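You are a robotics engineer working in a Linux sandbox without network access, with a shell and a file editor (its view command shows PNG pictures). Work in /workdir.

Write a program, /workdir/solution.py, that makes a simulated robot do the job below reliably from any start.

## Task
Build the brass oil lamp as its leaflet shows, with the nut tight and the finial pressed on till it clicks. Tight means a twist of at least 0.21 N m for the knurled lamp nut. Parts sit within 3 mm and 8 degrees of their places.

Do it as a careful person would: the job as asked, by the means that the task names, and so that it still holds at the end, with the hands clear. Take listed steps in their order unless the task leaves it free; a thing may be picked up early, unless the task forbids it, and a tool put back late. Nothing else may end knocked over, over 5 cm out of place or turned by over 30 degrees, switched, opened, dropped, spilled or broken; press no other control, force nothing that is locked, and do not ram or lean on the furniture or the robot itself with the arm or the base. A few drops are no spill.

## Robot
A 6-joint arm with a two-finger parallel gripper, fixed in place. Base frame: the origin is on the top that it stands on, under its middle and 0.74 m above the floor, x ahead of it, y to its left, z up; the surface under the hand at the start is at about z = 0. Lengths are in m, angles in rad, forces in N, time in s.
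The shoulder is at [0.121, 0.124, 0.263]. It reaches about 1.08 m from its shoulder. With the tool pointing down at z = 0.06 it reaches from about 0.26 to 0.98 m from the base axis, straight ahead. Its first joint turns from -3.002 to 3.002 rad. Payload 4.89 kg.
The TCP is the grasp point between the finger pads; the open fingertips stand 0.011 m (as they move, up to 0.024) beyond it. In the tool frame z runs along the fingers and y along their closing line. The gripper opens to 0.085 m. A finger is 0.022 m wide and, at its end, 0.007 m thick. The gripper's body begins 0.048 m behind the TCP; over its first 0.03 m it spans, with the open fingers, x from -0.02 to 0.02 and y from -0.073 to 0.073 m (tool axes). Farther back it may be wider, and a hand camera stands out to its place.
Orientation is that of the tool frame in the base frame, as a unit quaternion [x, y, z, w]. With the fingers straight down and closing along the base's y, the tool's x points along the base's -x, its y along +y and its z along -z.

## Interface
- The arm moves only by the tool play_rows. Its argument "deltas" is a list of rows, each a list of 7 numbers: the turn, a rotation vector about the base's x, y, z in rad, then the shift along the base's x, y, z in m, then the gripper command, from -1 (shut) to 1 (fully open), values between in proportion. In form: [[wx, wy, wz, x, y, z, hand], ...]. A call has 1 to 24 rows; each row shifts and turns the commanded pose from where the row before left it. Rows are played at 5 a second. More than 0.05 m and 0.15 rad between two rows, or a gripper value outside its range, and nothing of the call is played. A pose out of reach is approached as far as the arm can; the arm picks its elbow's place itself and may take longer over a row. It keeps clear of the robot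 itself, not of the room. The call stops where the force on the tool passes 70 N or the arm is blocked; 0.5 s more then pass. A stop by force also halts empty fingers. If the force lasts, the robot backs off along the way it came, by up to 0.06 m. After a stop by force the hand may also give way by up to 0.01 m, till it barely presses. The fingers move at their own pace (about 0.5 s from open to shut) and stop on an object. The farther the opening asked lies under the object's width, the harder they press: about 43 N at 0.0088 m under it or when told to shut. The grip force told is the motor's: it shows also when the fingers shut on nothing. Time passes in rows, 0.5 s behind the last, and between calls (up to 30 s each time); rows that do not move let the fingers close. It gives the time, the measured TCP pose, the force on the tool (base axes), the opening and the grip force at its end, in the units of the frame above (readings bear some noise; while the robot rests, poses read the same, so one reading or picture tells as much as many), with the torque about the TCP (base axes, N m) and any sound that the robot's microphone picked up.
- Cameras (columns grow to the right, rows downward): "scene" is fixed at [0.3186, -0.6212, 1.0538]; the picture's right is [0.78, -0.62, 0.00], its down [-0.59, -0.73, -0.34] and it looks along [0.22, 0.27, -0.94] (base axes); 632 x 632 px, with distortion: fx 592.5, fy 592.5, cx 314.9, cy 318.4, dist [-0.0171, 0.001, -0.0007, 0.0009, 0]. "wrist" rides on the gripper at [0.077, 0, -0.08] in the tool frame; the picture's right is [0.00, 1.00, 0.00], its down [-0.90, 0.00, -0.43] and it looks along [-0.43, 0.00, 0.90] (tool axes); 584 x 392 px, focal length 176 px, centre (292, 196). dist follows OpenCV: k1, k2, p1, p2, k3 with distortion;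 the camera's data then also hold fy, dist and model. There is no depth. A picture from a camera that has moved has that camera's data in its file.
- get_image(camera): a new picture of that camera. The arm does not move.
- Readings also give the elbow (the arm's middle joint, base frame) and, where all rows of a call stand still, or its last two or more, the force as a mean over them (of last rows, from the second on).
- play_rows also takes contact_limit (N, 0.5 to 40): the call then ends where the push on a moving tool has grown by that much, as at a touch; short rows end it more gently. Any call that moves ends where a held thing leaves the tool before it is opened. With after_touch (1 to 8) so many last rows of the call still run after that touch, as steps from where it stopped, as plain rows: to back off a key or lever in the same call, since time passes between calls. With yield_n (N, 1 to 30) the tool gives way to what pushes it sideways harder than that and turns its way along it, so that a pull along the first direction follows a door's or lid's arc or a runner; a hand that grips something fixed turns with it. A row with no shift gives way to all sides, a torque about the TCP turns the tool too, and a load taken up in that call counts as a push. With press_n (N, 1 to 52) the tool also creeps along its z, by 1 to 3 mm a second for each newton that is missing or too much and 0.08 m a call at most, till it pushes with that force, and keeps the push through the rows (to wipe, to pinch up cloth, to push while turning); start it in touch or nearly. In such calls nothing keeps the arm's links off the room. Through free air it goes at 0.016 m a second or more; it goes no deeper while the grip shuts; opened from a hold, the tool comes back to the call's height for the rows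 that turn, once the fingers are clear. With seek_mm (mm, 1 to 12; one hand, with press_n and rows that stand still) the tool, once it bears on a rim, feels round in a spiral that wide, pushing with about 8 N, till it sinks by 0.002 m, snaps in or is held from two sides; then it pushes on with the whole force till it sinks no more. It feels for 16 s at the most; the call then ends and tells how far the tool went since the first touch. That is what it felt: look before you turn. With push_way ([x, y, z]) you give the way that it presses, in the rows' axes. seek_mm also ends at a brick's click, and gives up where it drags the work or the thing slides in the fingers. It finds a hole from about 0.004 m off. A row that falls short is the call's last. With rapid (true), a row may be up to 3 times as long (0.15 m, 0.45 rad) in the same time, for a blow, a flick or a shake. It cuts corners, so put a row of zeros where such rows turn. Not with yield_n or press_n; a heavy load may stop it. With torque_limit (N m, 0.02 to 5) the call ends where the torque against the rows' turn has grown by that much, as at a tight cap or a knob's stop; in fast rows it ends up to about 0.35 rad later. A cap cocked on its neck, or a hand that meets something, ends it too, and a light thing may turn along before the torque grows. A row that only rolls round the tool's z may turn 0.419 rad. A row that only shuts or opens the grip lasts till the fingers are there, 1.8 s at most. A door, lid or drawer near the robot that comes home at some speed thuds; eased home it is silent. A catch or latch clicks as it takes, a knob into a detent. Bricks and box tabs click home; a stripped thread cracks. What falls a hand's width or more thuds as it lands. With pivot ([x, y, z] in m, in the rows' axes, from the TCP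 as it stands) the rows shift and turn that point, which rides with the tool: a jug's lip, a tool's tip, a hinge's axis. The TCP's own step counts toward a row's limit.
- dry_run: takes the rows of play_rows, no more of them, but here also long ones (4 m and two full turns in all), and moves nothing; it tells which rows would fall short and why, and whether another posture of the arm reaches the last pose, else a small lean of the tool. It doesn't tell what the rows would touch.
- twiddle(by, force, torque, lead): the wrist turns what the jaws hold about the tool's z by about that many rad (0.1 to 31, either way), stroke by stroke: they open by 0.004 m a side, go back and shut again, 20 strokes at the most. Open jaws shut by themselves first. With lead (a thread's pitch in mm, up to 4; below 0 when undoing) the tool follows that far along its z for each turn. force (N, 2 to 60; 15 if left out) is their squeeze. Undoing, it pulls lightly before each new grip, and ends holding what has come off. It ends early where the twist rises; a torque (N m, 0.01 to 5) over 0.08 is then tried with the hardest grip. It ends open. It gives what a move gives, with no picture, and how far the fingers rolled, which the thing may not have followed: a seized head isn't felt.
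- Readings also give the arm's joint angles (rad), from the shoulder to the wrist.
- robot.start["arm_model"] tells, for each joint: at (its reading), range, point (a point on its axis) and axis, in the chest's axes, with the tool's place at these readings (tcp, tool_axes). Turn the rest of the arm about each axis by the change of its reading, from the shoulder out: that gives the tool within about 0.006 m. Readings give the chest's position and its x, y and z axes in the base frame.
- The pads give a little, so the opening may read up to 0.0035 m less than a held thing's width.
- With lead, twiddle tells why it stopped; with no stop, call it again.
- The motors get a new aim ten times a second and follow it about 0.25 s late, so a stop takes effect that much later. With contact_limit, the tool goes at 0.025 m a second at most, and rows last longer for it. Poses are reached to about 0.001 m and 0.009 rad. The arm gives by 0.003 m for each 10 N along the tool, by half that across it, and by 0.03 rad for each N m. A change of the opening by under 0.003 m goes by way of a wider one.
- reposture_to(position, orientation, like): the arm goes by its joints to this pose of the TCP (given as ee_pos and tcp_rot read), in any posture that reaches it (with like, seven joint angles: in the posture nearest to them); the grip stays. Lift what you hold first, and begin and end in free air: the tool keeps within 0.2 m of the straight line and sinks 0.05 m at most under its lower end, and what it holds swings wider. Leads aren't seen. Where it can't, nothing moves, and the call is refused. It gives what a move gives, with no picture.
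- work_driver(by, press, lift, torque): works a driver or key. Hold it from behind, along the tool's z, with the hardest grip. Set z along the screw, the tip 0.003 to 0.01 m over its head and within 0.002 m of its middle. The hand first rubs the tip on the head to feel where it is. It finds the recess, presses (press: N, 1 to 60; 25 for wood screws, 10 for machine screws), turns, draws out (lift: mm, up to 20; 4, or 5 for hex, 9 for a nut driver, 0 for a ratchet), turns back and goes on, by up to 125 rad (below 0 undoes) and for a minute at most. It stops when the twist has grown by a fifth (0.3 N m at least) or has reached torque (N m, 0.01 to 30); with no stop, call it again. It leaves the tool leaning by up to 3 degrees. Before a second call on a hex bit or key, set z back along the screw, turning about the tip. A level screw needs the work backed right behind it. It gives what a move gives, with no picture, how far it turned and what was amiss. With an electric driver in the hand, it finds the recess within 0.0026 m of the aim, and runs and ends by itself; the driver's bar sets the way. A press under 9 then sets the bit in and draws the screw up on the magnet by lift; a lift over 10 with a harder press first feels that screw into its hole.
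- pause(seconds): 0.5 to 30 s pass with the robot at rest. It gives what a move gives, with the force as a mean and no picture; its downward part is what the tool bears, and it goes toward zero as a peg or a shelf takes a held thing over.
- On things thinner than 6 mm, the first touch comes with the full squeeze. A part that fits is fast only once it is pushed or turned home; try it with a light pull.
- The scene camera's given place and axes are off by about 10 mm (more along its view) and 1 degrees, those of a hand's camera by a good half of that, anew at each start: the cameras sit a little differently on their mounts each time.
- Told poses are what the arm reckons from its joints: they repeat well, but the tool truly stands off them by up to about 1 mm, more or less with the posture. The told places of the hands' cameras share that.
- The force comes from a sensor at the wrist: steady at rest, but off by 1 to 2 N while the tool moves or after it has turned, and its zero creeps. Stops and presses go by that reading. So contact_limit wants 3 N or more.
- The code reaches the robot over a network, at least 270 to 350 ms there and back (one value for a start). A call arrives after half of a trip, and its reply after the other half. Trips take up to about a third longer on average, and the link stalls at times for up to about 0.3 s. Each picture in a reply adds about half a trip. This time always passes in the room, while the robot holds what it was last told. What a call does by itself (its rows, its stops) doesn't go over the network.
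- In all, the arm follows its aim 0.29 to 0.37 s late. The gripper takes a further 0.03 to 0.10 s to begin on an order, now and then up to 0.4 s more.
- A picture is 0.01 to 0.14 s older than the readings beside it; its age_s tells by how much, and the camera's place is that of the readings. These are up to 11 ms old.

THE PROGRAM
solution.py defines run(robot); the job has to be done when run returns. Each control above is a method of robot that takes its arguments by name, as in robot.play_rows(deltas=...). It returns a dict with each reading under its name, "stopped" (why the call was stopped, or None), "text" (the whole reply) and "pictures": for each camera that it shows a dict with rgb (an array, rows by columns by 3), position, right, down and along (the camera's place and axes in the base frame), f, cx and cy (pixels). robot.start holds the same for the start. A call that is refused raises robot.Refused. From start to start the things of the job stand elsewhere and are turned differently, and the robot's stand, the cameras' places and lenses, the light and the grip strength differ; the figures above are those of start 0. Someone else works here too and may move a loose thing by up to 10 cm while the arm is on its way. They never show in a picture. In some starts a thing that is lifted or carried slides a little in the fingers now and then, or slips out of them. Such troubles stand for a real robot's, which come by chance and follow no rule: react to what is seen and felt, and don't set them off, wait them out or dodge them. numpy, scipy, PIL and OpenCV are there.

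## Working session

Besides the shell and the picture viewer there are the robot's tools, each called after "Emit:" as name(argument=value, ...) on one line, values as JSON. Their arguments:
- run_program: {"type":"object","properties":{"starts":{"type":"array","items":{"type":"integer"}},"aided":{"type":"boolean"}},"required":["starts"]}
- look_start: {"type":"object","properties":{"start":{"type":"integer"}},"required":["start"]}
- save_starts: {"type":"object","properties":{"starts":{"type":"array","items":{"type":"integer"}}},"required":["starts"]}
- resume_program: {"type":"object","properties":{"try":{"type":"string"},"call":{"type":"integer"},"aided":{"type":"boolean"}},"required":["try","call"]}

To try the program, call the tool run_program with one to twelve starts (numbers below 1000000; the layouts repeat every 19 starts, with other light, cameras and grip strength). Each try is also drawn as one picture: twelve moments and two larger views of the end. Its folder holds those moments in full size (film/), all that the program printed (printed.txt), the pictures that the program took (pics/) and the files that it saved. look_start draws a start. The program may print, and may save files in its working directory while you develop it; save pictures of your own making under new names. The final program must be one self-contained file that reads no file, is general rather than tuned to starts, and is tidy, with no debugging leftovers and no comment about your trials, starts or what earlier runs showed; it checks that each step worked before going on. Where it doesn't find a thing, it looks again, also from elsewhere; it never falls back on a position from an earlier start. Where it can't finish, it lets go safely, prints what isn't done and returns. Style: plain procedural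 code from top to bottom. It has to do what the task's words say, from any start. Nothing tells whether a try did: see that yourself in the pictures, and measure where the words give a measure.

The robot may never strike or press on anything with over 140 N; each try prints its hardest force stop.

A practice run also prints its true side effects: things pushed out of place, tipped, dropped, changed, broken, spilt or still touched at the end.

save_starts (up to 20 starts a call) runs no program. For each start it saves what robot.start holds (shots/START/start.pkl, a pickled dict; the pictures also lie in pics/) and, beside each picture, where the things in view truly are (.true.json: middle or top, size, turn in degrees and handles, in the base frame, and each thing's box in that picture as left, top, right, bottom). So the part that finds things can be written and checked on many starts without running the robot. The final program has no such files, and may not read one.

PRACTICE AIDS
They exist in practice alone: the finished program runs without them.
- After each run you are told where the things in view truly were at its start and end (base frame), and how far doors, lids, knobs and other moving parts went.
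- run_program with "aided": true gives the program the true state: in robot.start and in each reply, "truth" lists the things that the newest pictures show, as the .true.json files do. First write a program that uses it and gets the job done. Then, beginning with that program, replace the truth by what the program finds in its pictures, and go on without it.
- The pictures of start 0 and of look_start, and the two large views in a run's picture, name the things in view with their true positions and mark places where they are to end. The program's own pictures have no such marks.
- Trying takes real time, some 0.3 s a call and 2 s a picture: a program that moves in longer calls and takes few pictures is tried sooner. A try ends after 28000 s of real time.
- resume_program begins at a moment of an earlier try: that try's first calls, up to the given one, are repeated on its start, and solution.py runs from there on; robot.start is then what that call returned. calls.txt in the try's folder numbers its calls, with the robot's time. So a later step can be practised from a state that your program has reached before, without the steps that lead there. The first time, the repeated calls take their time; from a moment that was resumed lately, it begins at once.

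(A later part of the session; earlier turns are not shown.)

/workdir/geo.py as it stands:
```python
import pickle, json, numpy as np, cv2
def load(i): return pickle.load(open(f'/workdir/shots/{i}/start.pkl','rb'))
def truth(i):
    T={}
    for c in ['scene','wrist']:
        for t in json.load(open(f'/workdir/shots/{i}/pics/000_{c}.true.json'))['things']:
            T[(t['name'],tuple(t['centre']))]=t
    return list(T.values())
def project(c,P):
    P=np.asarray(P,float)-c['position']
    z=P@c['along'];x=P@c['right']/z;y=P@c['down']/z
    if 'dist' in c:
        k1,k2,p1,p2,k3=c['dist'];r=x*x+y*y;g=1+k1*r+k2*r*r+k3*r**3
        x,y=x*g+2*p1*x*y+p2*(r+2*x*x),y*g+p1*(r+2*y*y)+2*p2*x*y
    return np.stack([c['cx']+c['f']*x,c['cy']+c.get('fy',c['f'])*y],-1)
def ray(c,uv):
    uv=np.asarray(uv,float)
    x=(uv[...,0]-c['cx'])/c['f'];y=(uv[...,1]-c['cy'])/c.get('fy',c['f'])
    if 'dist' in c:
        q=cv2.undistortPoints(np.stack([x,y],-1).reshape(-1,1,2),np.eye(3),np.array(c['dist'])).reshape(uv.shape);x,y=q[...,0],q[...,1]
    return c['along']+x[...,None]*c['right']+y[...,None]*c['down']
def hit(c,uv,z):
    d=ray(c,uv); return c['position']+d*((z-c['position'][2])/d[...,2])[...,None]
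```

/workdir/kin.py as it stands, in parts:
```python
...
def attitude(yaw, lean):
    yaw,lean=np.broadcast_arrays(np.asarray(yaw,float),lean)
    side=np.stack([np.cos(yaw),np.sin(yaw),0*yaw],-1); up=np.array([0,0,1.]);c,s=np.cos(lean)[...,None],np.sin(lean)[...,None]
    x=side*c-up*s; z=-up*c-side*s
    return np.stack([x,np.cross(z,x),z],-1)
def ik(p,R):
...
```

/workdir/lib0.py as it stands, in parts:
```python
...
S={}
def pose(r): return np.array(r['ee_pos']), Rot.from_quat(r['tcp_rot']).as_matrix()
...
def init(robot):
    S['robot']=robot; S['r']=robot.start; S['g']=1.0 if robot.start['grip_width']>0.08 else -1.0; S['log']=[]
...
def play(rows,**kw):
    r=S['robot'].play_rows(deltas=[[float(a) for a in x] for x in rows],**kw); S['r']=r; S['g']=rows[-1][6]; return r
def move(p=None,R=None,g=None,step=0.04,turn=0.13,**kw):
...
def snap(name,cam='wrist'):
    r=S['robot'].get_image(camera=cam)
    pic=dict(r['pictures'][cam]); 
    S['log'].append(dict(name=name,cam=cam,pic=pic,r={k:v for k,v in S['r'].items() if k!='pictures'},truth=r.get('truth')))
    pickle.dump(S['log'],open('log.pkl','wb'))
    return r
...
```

Emit:
run_program(starts=[4])

```text
start 4: the program ran to its end; ended at 321 s after 226 calls; force stops 0; side effects: none; picture: runs/006_start4/film.png
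truly, at the start (base frame, m): lamp foot middle [0.198, -0.582, 0.1], turned 88.0 degrees; wide brass collar middle [0.062, -0.534, 0.007], turned -70.0 degrees; large baluster middle [0.2, -0.705, 0.016], turned -80.0 degrees; large lamp tier middle [0.066, -0.315, 0.008], turned 39.0 degrees; oil cup middle [0.336, -0.794, 0.014], turned -99.0 degrees; oil cup middle [0.251, -0.83, 0.014], turned 41.0 degrees; oil cup middle [0.326, -0.913, 0.014], turned 58.0 degrees; oil cup middle [0.107, -0.941, 0.014], turned 58.0 degrees; oil cup middle [0.399, -0.931, 0.014], turned 80.0 degrees; oil cup middle [0.232, -0.963, 0.014], turned 49.0 degrees; red enamel bead middle [0.32, -0.427, 0.009], turned -123.0 degrees; small baluster middle [0.064, -0.741, 0.012], turned -39.0 degrees; small lamp tier middle [0.372, -0.243, 0.008], turned 79.0 degrees; oil cup middle [0.395, -0.853, 0.014], turned -154.0 degrees; oil cup middle [0.378, -0.707, 0.014], turned 93.0 degrees; oil cup middle [0.128, -0.705, 0.014], turned 7.0 degrees
truly, at the end (base frame, m): lamp foot middle [0.198, -0.582, 0.1], turned 88.0 degrees; wide brass collar middle [0.062, -0.534, 0.007], turned -70.0 degrees; large lamp tier middle [0.066, -0.315, 0.008], turned 39.0 degrees; oil cup middle [0.336, -0.794, 0.014], turned -99.0 degrees; oil cup middle [0.251, -0.83, 0.014], turned 41.0 degrees; oil cup middle [0.326, -0.913, 0.014], turned 58.0 degrees; oil cup middle [0.107, -0.941, 0.014], turned 58.0 degrees; oil cup middle [0.232, -0.963, 0.014], turned 49.0 degrees; small baluster middle [0.064, -0.741, 0.012], turned -39.0 degrees; small lamp tier middle [0.372, -0.243, 0.008], turned 79.0 degrees; oil cup middle [0.378, -0.707, 0.014], turned 93.0 degrees; oil cup middle [0.128, -0.705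, 0.014], turned 7.0 degrees; oil cup middle [0.398, -0.466, 0.014], turned 120.0 degrees; knurled lamp nut middle [0.319, -0.495, 0.007], turned -155.0 degrees; pointed finial middle [0.31, -0.605, 0.017], turned -14.0 degrees
[0.0003, 0, 0] [-0.4 -0.1  0. ] [-0.4 -0.1  0. ] [-0.4 -0.1  0. ] [0.62, 0.785, 0.001, 0.002] [5.19, 2.81, 1.6]
[0.0003, 0, 0] [-0.1 -0.1  0. ] [-0.3 -0.1  0. ] [-0.3 -0.1  0. ] [0.62, 0.785, 0.001, 0.002] [4.86, 2.72, 1.81]
[0.0003, 0, 0] [-0.6 -0.1  0. ] [-0.5 -0.1  0. ] [-0.5 -0.1  0. ] [0.62, 0.785, 0.001, 0.002] [4.71, 2.73, 1.93]
[0.0003, 0, 0] [-0.9 -0.1  0. ] [-0.9 -0.1  0. ] [-0.9 -0.1  0. ] [0.62, 0.785, 0.001, 0.002] [5.08, 2.76, 1.47]
[-0.0003, 0, 0] [-0.6 -0.1  0. ] [-0.6 -0.1  0. ] [-0.6 -0.1  0. ] [0.62, 0.785, 0.001, 0.002] [5.0, 2.63, 1.57]
[-0.0003, 0, 0] [-0.2 -0.1  0. ] [-0.3 -0.1  0. ] [-0.3 -0.1  0. ] [0.62, 0.785, 0.001, 0.002] [4.89, 2.53, 1.69]
[-0.0003, 0, 0] [ 0.1 -0.1  0. ] [ 0.  -0.1  0. ] [ 0.1 -0.1  0. ] [0.62, 0.785, 0.001, 0.002] [4.87, 2.5, 1.52]
[0, 0.001, 0] [-0.4 -0.2  0.1] [-0.3 -0.2  0. ] [-0.3 -0.2  0. ] [0.62, 0.785, 0.001, 0.002] [5.28, 2.83, 1.6]
[0, -0.001, 0] [-0.6 -0.5  0. ] [-0.7 -0.5 -0.1] [-0.6 -0.5 -0.1] [0.62, 0.785, 0.001, 0.002] [5.43, 3.11, 1.42]
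[0, 0.0005, 0] [-0.2  0.2  0. ] [-0.2  0.2  0. ] [-0.2  0.2  0. ] [0.62, 0.785, 0.001, 0.002] [5.36, 3.12, 1.72]
[0, 0, -0.0005] [-0.2  0.2  0.5] [-0.2  0.2  0.5] [-0.2  0.2  0.5] [0.62, 0.785, 0.001, 0.002] [5.67, 3.03, 1.73]
[0, 0, -0.0005] [-0.3  0.1 -0.2] [-0.3  0.1 -0.2] [-0.3  0.1 -0.2] [0.62, 0.785, 0.001, 0.002] [5.29, 2.93, 1.58]
[0, 0, 0.0005] [-0.3  0.1 -0.7] [-0.3  0.1 -0.7] [-0.3  0.1 -0.7] [0.62, 0.785, 0.001, 0.002] [5.36, 2.83, 1.56]
[0, 0, -0.03] [-0.1  0.3  0. ] [-0.1  0.4 -0.1] [-0.1  0.4 -0.1] [0.62, 0.785, 0.001, 0.002] [5.4, 2.94, 1.51]
[0, 0, 0.03] [-0.1  0.3  0.1] [-0.1  0.4 -0.1] [-0.1  0.4 -0.1] [0.62, 0.785, 0.001, 0.002] [5.22, 3.17, 1.1]
0.25 0 (np.float64(0.0397), np.float64(0.47)) [0.4215, -1.0059, 0.127] ['the forearm leant on something, up to 37 N'] None
0.8 0 (np.float64(0.0399), np.float64(0.62)) [0.4092, -0.9433, 0.0855] ['the forearm leant on something, up to 19 N'] None
1.2 0 (np.float64(0.0605), np.float64(0.88)) [0.3935, -0.8733, 0.1447] ['the forearm leant on something, up to 6 N'] None
0.25 0.07 (np.float64(0.07), np.float64(0.45)) [0.3035, -1.0315, 0.0588] [] None
```

```bash
cd /workdir; cat $(ls -d runs/*_start4 | tail -1)/printed.txt
```

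```text
[0.0003, 0, 0] [-0.4 -0.1  0. ] [-0.4 -0.1  0. ] [-0.4 -0.1  0. ] [0.62, 0.785, 0.001, 0.002] [5.19, 2.81, 1.6]
[0.0003, 0, 0] [-0.1 -0.1  0. ] [-0.3 -0.1  0. ] [-0.3 -0.1  0. ] [0.62, 0.785, 0.001, 0.002] [4.86, 2.72, 1.81]
[0.0003, 0, 0] [-0.6 -0.1  0. ] [-0.5 -0.1  0. ] [-0.5 -0.1  0. ] [0.62, 0.785, 0.001, 0.002] [4.71, 2.73, 1.93]
[0.0003, 0, 0] [-0.9 -0.1  0. ] [-0.9 -0.1  0. ] [-0.9 -0.1  0. ] [0.62, 0.785, 0.001, 0.002] [5.08, 2.76, 1.47]
[-0.0003, 0, 0] [-0.6 -0.1  0. ] [-0.6 -0.1  0. ] [-0.6 -0.1  0. ] [0.62, 0.785, 0.001, 0.002] [5.0, 2.63, 1.57]
[-0.0003, 0, 0] [-0.2 -0.1  0. ] [-0.3 -0.1  0. ] [-0.3 -0.1  0. ] [0.62, 0.785, 0.001, 0.002] [4.89, 2.53, 1.69]
[-0.0003, 0, 0] [ 0.1 -0.1  0. ] [ 0.  -0.1  0. ] [ 0.1 -0.1  0. ] [0.62, 0.785, 0.001, 0.002] [4.87, 2.5, 1.52]
[0, 0.001, 0] [-0.4 -0.2  0.1] [-0.3 -0.2  0. ] [-0.3 -0.2  0. ] [0.62, 0.785, 0.001, 0.002] [5.28, 2.83, 1.6]
[0, -0.001, 0] [-0.6 -0.5  0. ] [-0.7 -0.5 -0.1] [-0.6 -0.5 -0.1] [0.62, 0.785, 0.001, 0.002] [5.43, 3.11, 1.42]
[0, 0.0005, 0] [-0.2  0.2  0. ] [-0.2  0.2  0. ] [-0.2  0.2  0. ] [0.62, 0.785, 0.001, 0.002] [5.36, 3.12, 1.72]
[0, 0, -0.0005] [-0.2  0.2  0.5] [-0.2  0.2  0.5] [-0.2  0.2  0.5] [0.62, 0.785, 0.001, 0.002] [5.67, 3.03, 1.73]
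[0, 0, -0.0005] [-0.3  0.1 -0.2] [-0.3  0.1 -0.2] [-0.3  0.1 -0.2] [0.62, 0.785, 0.001, 0.002] [5.29, 2.93, 1.58]
[0, 0, 0.0005] [-0.3  0.1 -0.7] [-0.3  0.1 -0.7] [-0.3  0.1 -0.7] [0.62, 0.785, 0.001, 0.002] [5.36, 2.83, 1.56]
[0, 0, -0.03] [-0.1  0.3  0. ] [-0.1  0.4 -0.1] [-0.1  0.4 -0.1] [0.62, 0.785, 0.001, 0.002] [5.4, 2.94, 1.51]
[0, 0, 0.03] [-0.1  0.3  0.1] [-0.1  0.4 -0.1] [-0.1  0.4 -0.1] [0.62, 0.785, 0.001, 0.002] [5.22, 3.17, 1.1]
0.25 0 (np.float64(0.0397), np.float64(0.47)) [0.4215, -1.0059, 0.127] ['the forearm leant on something, up to 37 N'] None
0.8 0 (np.float64(0.0399), np.float64(0.62)) [0.4092, -0.9433, 0.0855] ['the forearm leant on something, up to 19 N'] None
1.2 0 (np.float64(0.0605), np.float64(0.88)) [0.3935, -0.8733, 0.1447] ['the forearm leant on something, up to 6 N'] None
0.25 0.07 (np.float64(0.07), np.float64(0.45)) [0.3035, -1.0315, 0.0588] [] None
```

```bash
cd /workdir
cat > calscene.py <<'E'
from geo import *
from scipy.optimize import least_squares
from scipy.spatial.transform import Rotation as Rot
def adj(c,x):
    c=dict(c);Q=Rot.from_rotvec(x[3:]).as_matrix();c['position']=c['position']+x[:3]
    for k in('right','down','along'):c[k]=Q@c[k]
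    return c
def scene(i):
    c=load(i)['pictures']['scene']
    T=json.load(open(f'/workdir/shots/{i}/pics/000_scene.true.json'))['things'];T=[t for t in T if 'foot' not in t['name'] and 'tier' not in t['name']]
    uv=np.array([[(t['box'][0]+t['box'][2])/2,(t['box'][1]+t['box'][3])/2] for t in T]);P=np.array([t['centre'] for t in T])
    s=least_squares(lambda x:np.r_[(project(adj(c,x),P)-uv).ravel(),x[:3]/.012,x[3:]/.02],np.zeros(6),loss='soft_l1')
    return adj(c,s.x),s.x
E
python3 -c "
from calscene import *
np.set_printoptions(precision=3,suppress=True)
px={0:dict(mat=[(162,182),(528,210),(529,349),(146,316)],bot=[(245,174),(438,203)],top=[(238,20),(473,48)]),
 6:dict(mat=[(172,179),(497,365),(418,509),(79,293)],bot=[(241,202),(429,306)],top=[(275,54),(502,167)]),
 13:dict(mat=[(214,221),(547,437),(417,579),(98,289)],bot=[(277,255),(457,380)],top=[(335,98),(552,207)]),
 16:dict(mat=[(121,218),(494,235),(496,387),(104,370)],bot=[(189,205),(403,216)],top=[(164,53),(427,65)]),
 14:dict(mat=[(88,346),(408,183),(494,293),(150,480)],bot=[(152,296),(337,213)],top=[(78,154),(301,65)]),}
for i in range(19): print(i,scene(i)[1][:3],np.degrees(scene(i)[1][3:]))
for i,d in px.items():
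    c,_=scene(i);M=hit(c,np.array(d['mat']),0.);B=hit(c,np.array(d['bot']),0.)
    u=M[1]-M[0];u/=np.linalg.norm(u);v=np.array([-u[1],u[0],0]);o=M[0];F=np.array([u,v,[0,0,1]])
    tops=[]
    for b,t in zip(B,d['top']):
        r=ray(c,np.array(t));tops.append(c['position']+r*((b-c['position'])@u)/(r@u))
    print(i,'mat',((M-o)@F.T)[:,:2].round(3).tolist(),'bot',((B-o)@F.T)[:,:2].round(3).tolist(),'top',((np.array(tops)-o)@F.T).round(3).tolist(),'base',F@(np.array([.06,0,0])-o))
"

```

```text
0 [-0.011 -0.007  0.002] [ 2.147  1.206 -0.135]
1 [ 0.005 -0.012 -0.005] [-0.188 -0.437 -0.186]
2 [-0.    0.   -0.01] [0.425 0.497 0.273]
3 [ 0.002 -0.002 -0.012] [0.422 0.438 0.391]
4 [-0.    -0.01  -0.011] [-0.331  1.363 -0.175]
5 [ 0.    -0.002 -0.004] [0.211 0.083 0.539]
6 [ 0.02  -0.002 -0.026] [ 0.189  0.226 -0.512]
7 [ 0.017  0.001 -0.03 ] [-0.301  0.073  0.977]Traceback (most recent call last):
  File "<string>", line 9, in <module>
    for i in range(19): print(i,scene(i)[1][:3],np.degrees(scene(i)[1][3:]))
                                ~~~~~^^^
  File "/workdir/calscene.py", line 11, in scene
    uv=np.array([[(t['box'][0]+t['box'][2])/2,(t['box'][1]+t['box'][3])/2] for t in T]);P=np.array([t['centre'] for t in T])
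                   ~^^^^^^^
KeyError: 'box'
```

```bash
cd /workdir; sed -i "s/if 'foot' not in t\['name'\] and/if 'box' in t and 'foot' not in t['name'] and/" calscene.py; python3 -c "
from calscene import *
np.set_printoptions(precision=3,suppress=True)
px={0:dict(mat=[(162,182),(528,210),(529,349),(146,316)],bot=[(245,174),(438,203)],top=[(238,20),(473,48)]),
 6:dict(mat=[(172,179),(497,365),(418,509),(79,293)],bot=[(241,202),(429,306)],top=[(275,54),(502,167)]),
 13:dict(mat=[(214,221),(547,437),(417,579),(98,289)],bot=[(277,255),(457,380)],top=[(335,98),(552,207)]),
 16:dict(mat=[(121,218),(494,235),(496,387),(104,370)],bot=[(189,205),(403,216)],top=[(164,53),(427,65)]),
 14:dict(mat=[(88,346),(408,183),(494,293),(150,480)],bot=[(152,296),(337,213)],top=[(78,154),(301,65)]),}
for i,d in px.items():
    c,_=scene(i);M=hit(c,np.array(d['mat']),0.);B=hit(c,np.array(d['bot']),0.)
    u=M[1]-M[0];u/=np.linalg.norm(u);v=np.array([-u[1],u[0],0]);o=M[0];F=np.array([u,v,[0,0,1]])
    tops=[]
    for b,t in zip(B,d['top']):
        r=ray(c,np.array(t));tops.append(c['position']+r*((b-c['position'])@u)/(r@u))
    print(i,'mat',((M-o)@F.T)[:,:2].round(3).tolist(),'bot',((B-o)@F.T)[:,:2].round(3).tolist(),'top',((np.array(tops)-o)@F.T).round(3).tolist(),'base',F@(np.array([.06,0,0])-o))
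"

```

```text
0 mat [[0.0, 0.0], [0.763, 0.0], [0.761, -0.298], [0.032, -0.304]] bot [[0.174, 0.035], [0.582, -0.0]] top [[0.174, 0.193, 0.253], [0.582, 0.068, 0.339]] base [-0.172 -0.411  0.   ]
6 mat [[0.0, 0.0], [0.732, 0.0], [0.732, -0.293], [0.001, -0.294]] bot [[0.149, 0.031], [0.573, 0.035]] top [[0.149, 0.184, 0.257], [0.573, 0.106, 0.362]] base [-0.2   -0.407  0.   ]
13 mat [[0.0, 0.0], [0.743, -0.0], [0.727, -0.3], [-0.008, -0.27]] bot [[0.165, 0.014], [0.584, -0.002]] top [[0.165, 0.17, 0.259], [0.584, 0.17, 0.245]] base [-0.215 -0.373 -0.   ]
16 mat [[0.0, 0.0], [0.731, -0.0], [0.732, -0.295], [0.004, -0.301]] bot [[0.132, 0.033], [0.554, 0.031]] top [[0.132, 0.187, 0.257], [0.554, 0.184, 0.256]] base [-0.251 -0.407  0.   ]
14 mat [[0.0, 0.0], [0.732, 0.0], [0.726, -0.305], [-0.002, -0.287]] bot [[0.148, 0.034], [0.561, 0.013]] top [[0.148, -24.017, 24.933], [0.561, 0.15, 0.28]] base [-0.203 -0.404  0.   ]
```

```bash
cd /workdir
python3 -c "
from geo import *
from PIL import Image
ims=[]
for i in (0,1,4,6,10,13):
    rgb=load(i)['pictures']['wrist']['rgb'];a=rgb.astype(np.float32)
    a=cv2.GaussianBlur(a,(0,0),.6)
    b=np.log((a[...,1]+8)/(a[...,2]+8))
    ims.append(np.hstack([rgb,cv2.applyColorMap(np.clip((b+.2)/1.4*255,0,255).astype(np.uint8),cv2.COLORMAP_TURBO)[...,::-1]])[:300])
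Image.fromarray(np.vstack(ims)).save('v/a.png')
"

```

```text
(no output)
```

View /workdir/v/a.png

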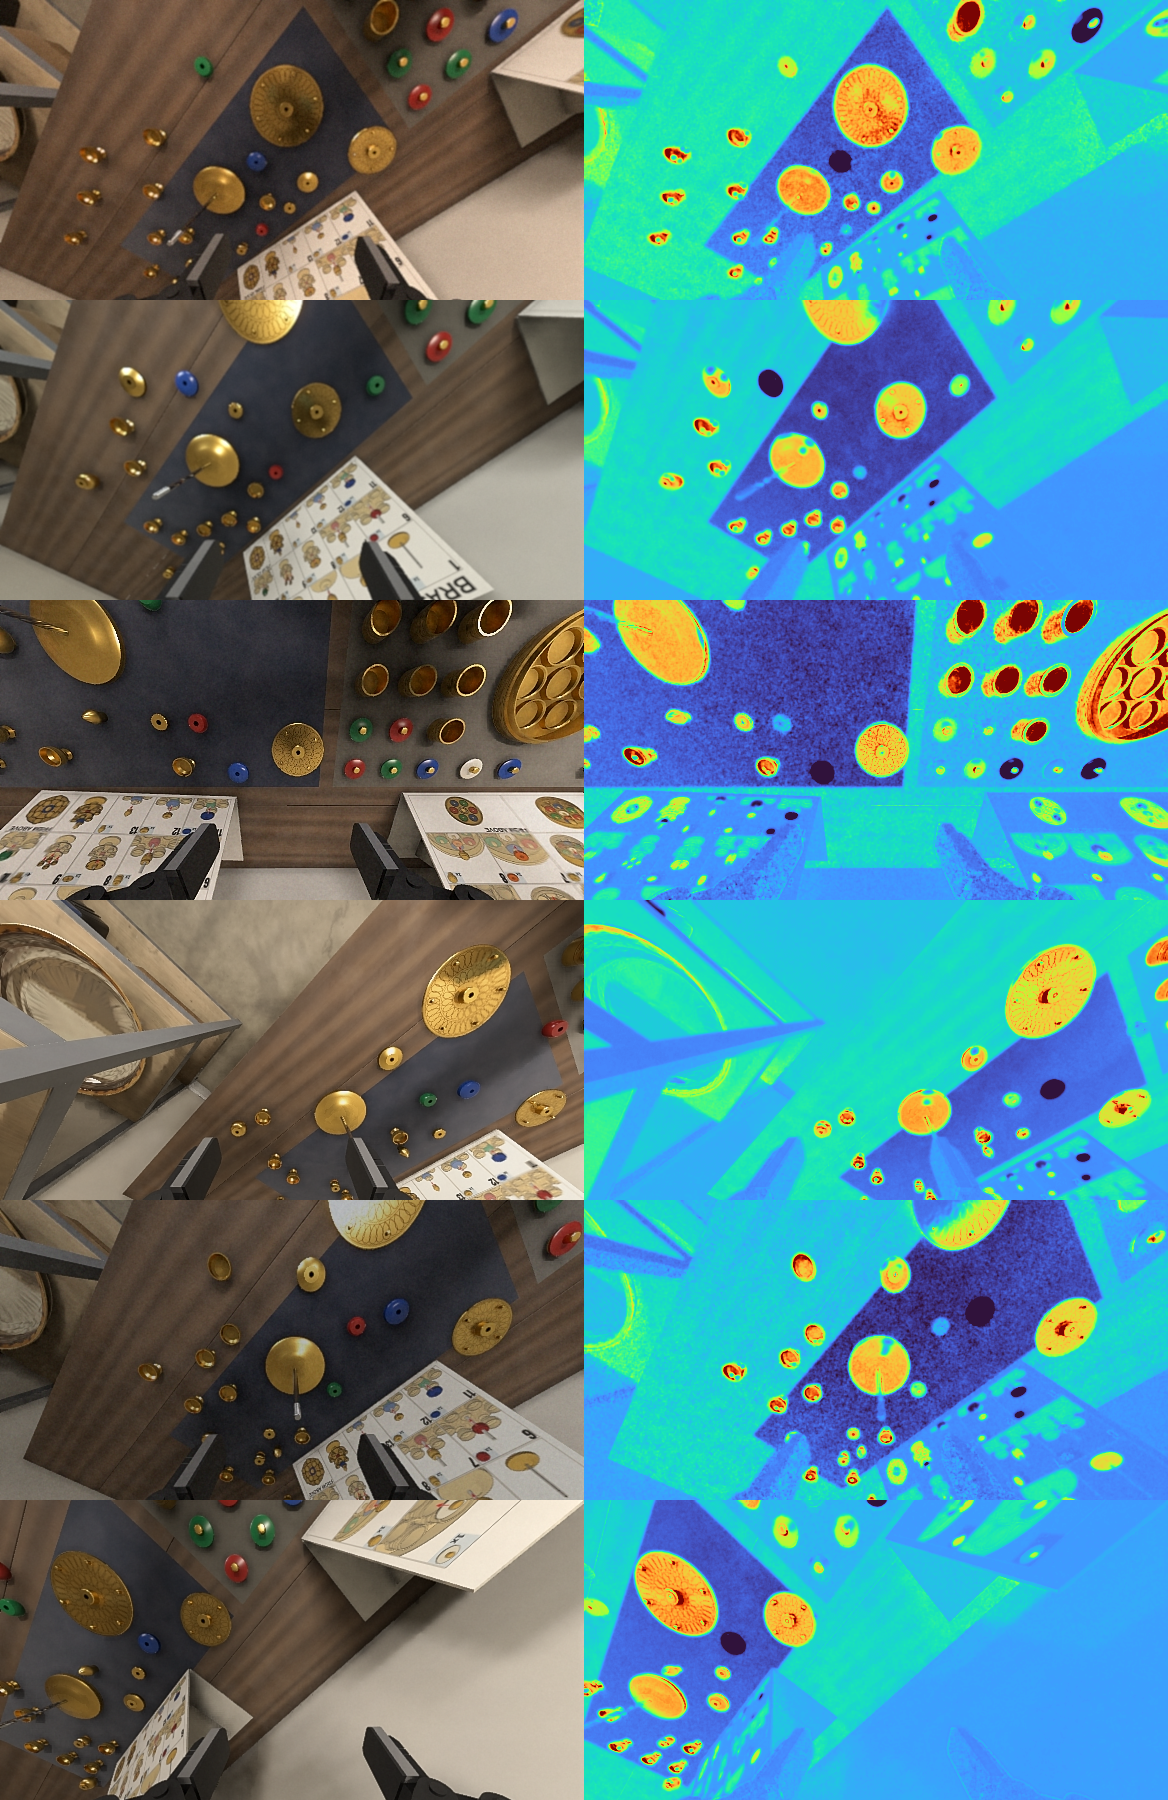

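```bash
cd /workdir; mkdir -p src; cat > exp6.py <<'E'
def attitude_of(R):
    return np.arctan2(-R[0,1],R[1,1]), np.arcsin(-R[0,2]*R[1,1]+R[1,2]*R[0,1])
def swing(p1,yaw1,lean1):
    p,R=pose(S['r']); yaw0,lean0=attitude_of(R); R1=attitude(yaw1,lean1)
    q0=ik(p,R)[0];q1=ik(p1,R1)[0]
    want=(q1[0]-q0[0])-(q1[5]-q0[5]); dy=want+(yaw1-yaw0-want+np.pi)%(2*np.pi)-np.pi
    def cyl(p): return np.array([np.hypot(p[0]-.06,p[1]),np.arctan2(p[1],p[0]-.06),p[2]])
    a,b=cyl(p),cyl(p1)
    n=int(np.ceil(max(abs(dy)/.13,(abs(b[1]-a[1])*max(a[0],b[0])+abs(b[0]-a[0])+abs(b[2]-a[2]))/.045,abs(lean1-lean0)/.06,1)));rows=[]
    for t in np.linspace(0,1,n+1)[1:]:
        c=a+(b-a)*t;pp=np.array([.06+c[0]*np.cos(c[1]),c[0]*np.sin(c[1]),c[2]]);RR=attitude(yaw0+dy*t,lean0+(lean1-lean0)*t)
        rows.append(list(Rot.from_matrix(RR@R.T).as_rotvec())+list(pp-p)+[S['g']]);p,R=pp,RR
    rows.append([0]*6+[S['g']])
    for k in range(0,len(rows),24):
        r=play(rows[k:k+24])
        if r['stopped']: print(r['stopped'])
def run(robot):
    init(robot)
    c=robot.start['pictures']['scene']; h=c['position']-c['along']*c['position'][2]/c['along'][2]
    az=np.arctan2(h[1],h[0]-.06)
    p,R=pose(S['r']); move([p[0],p[1],0.40])
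    def at(r,a,z,turn,lean,name):
        swing(np.array([.06+r*np.cos(a),r*np.sin(a),z]),a+np.pi+turn,lean); snap(name)
    at(0.5,az,0.40,0,0,'h0')
    foot=[t for t in robot.start['truth'] if 'foot' in t['name']]
    P=np.array([t['centre'] for t in robot.start['truth'] if 'cup' in t['name']]); az=np.arctan2(P[:,1],P[:,0]-.06).mean()
    at(0.45,az+0.25,0.33,0,0,'s0')
    at(0.62,az,0.29,0,0,'s1')
    at(0.82,az+0.03,0.29,0,0,'s2')
    at(0.8,az+0.05,0.29,-1.57,0,'s3')
    at(0.48,az+0.25,0.31,-1.57,0,'s4')
    at(0.45,az+0.05,0.29,1.3,0,'s5')
    at(0.8,az-0.15,0.27,1.3,0.2,'s6')
    snap('scene','scene')
E
cat lib0.py kin.py exp6.py > solution.py
```

```text
(no output)
```

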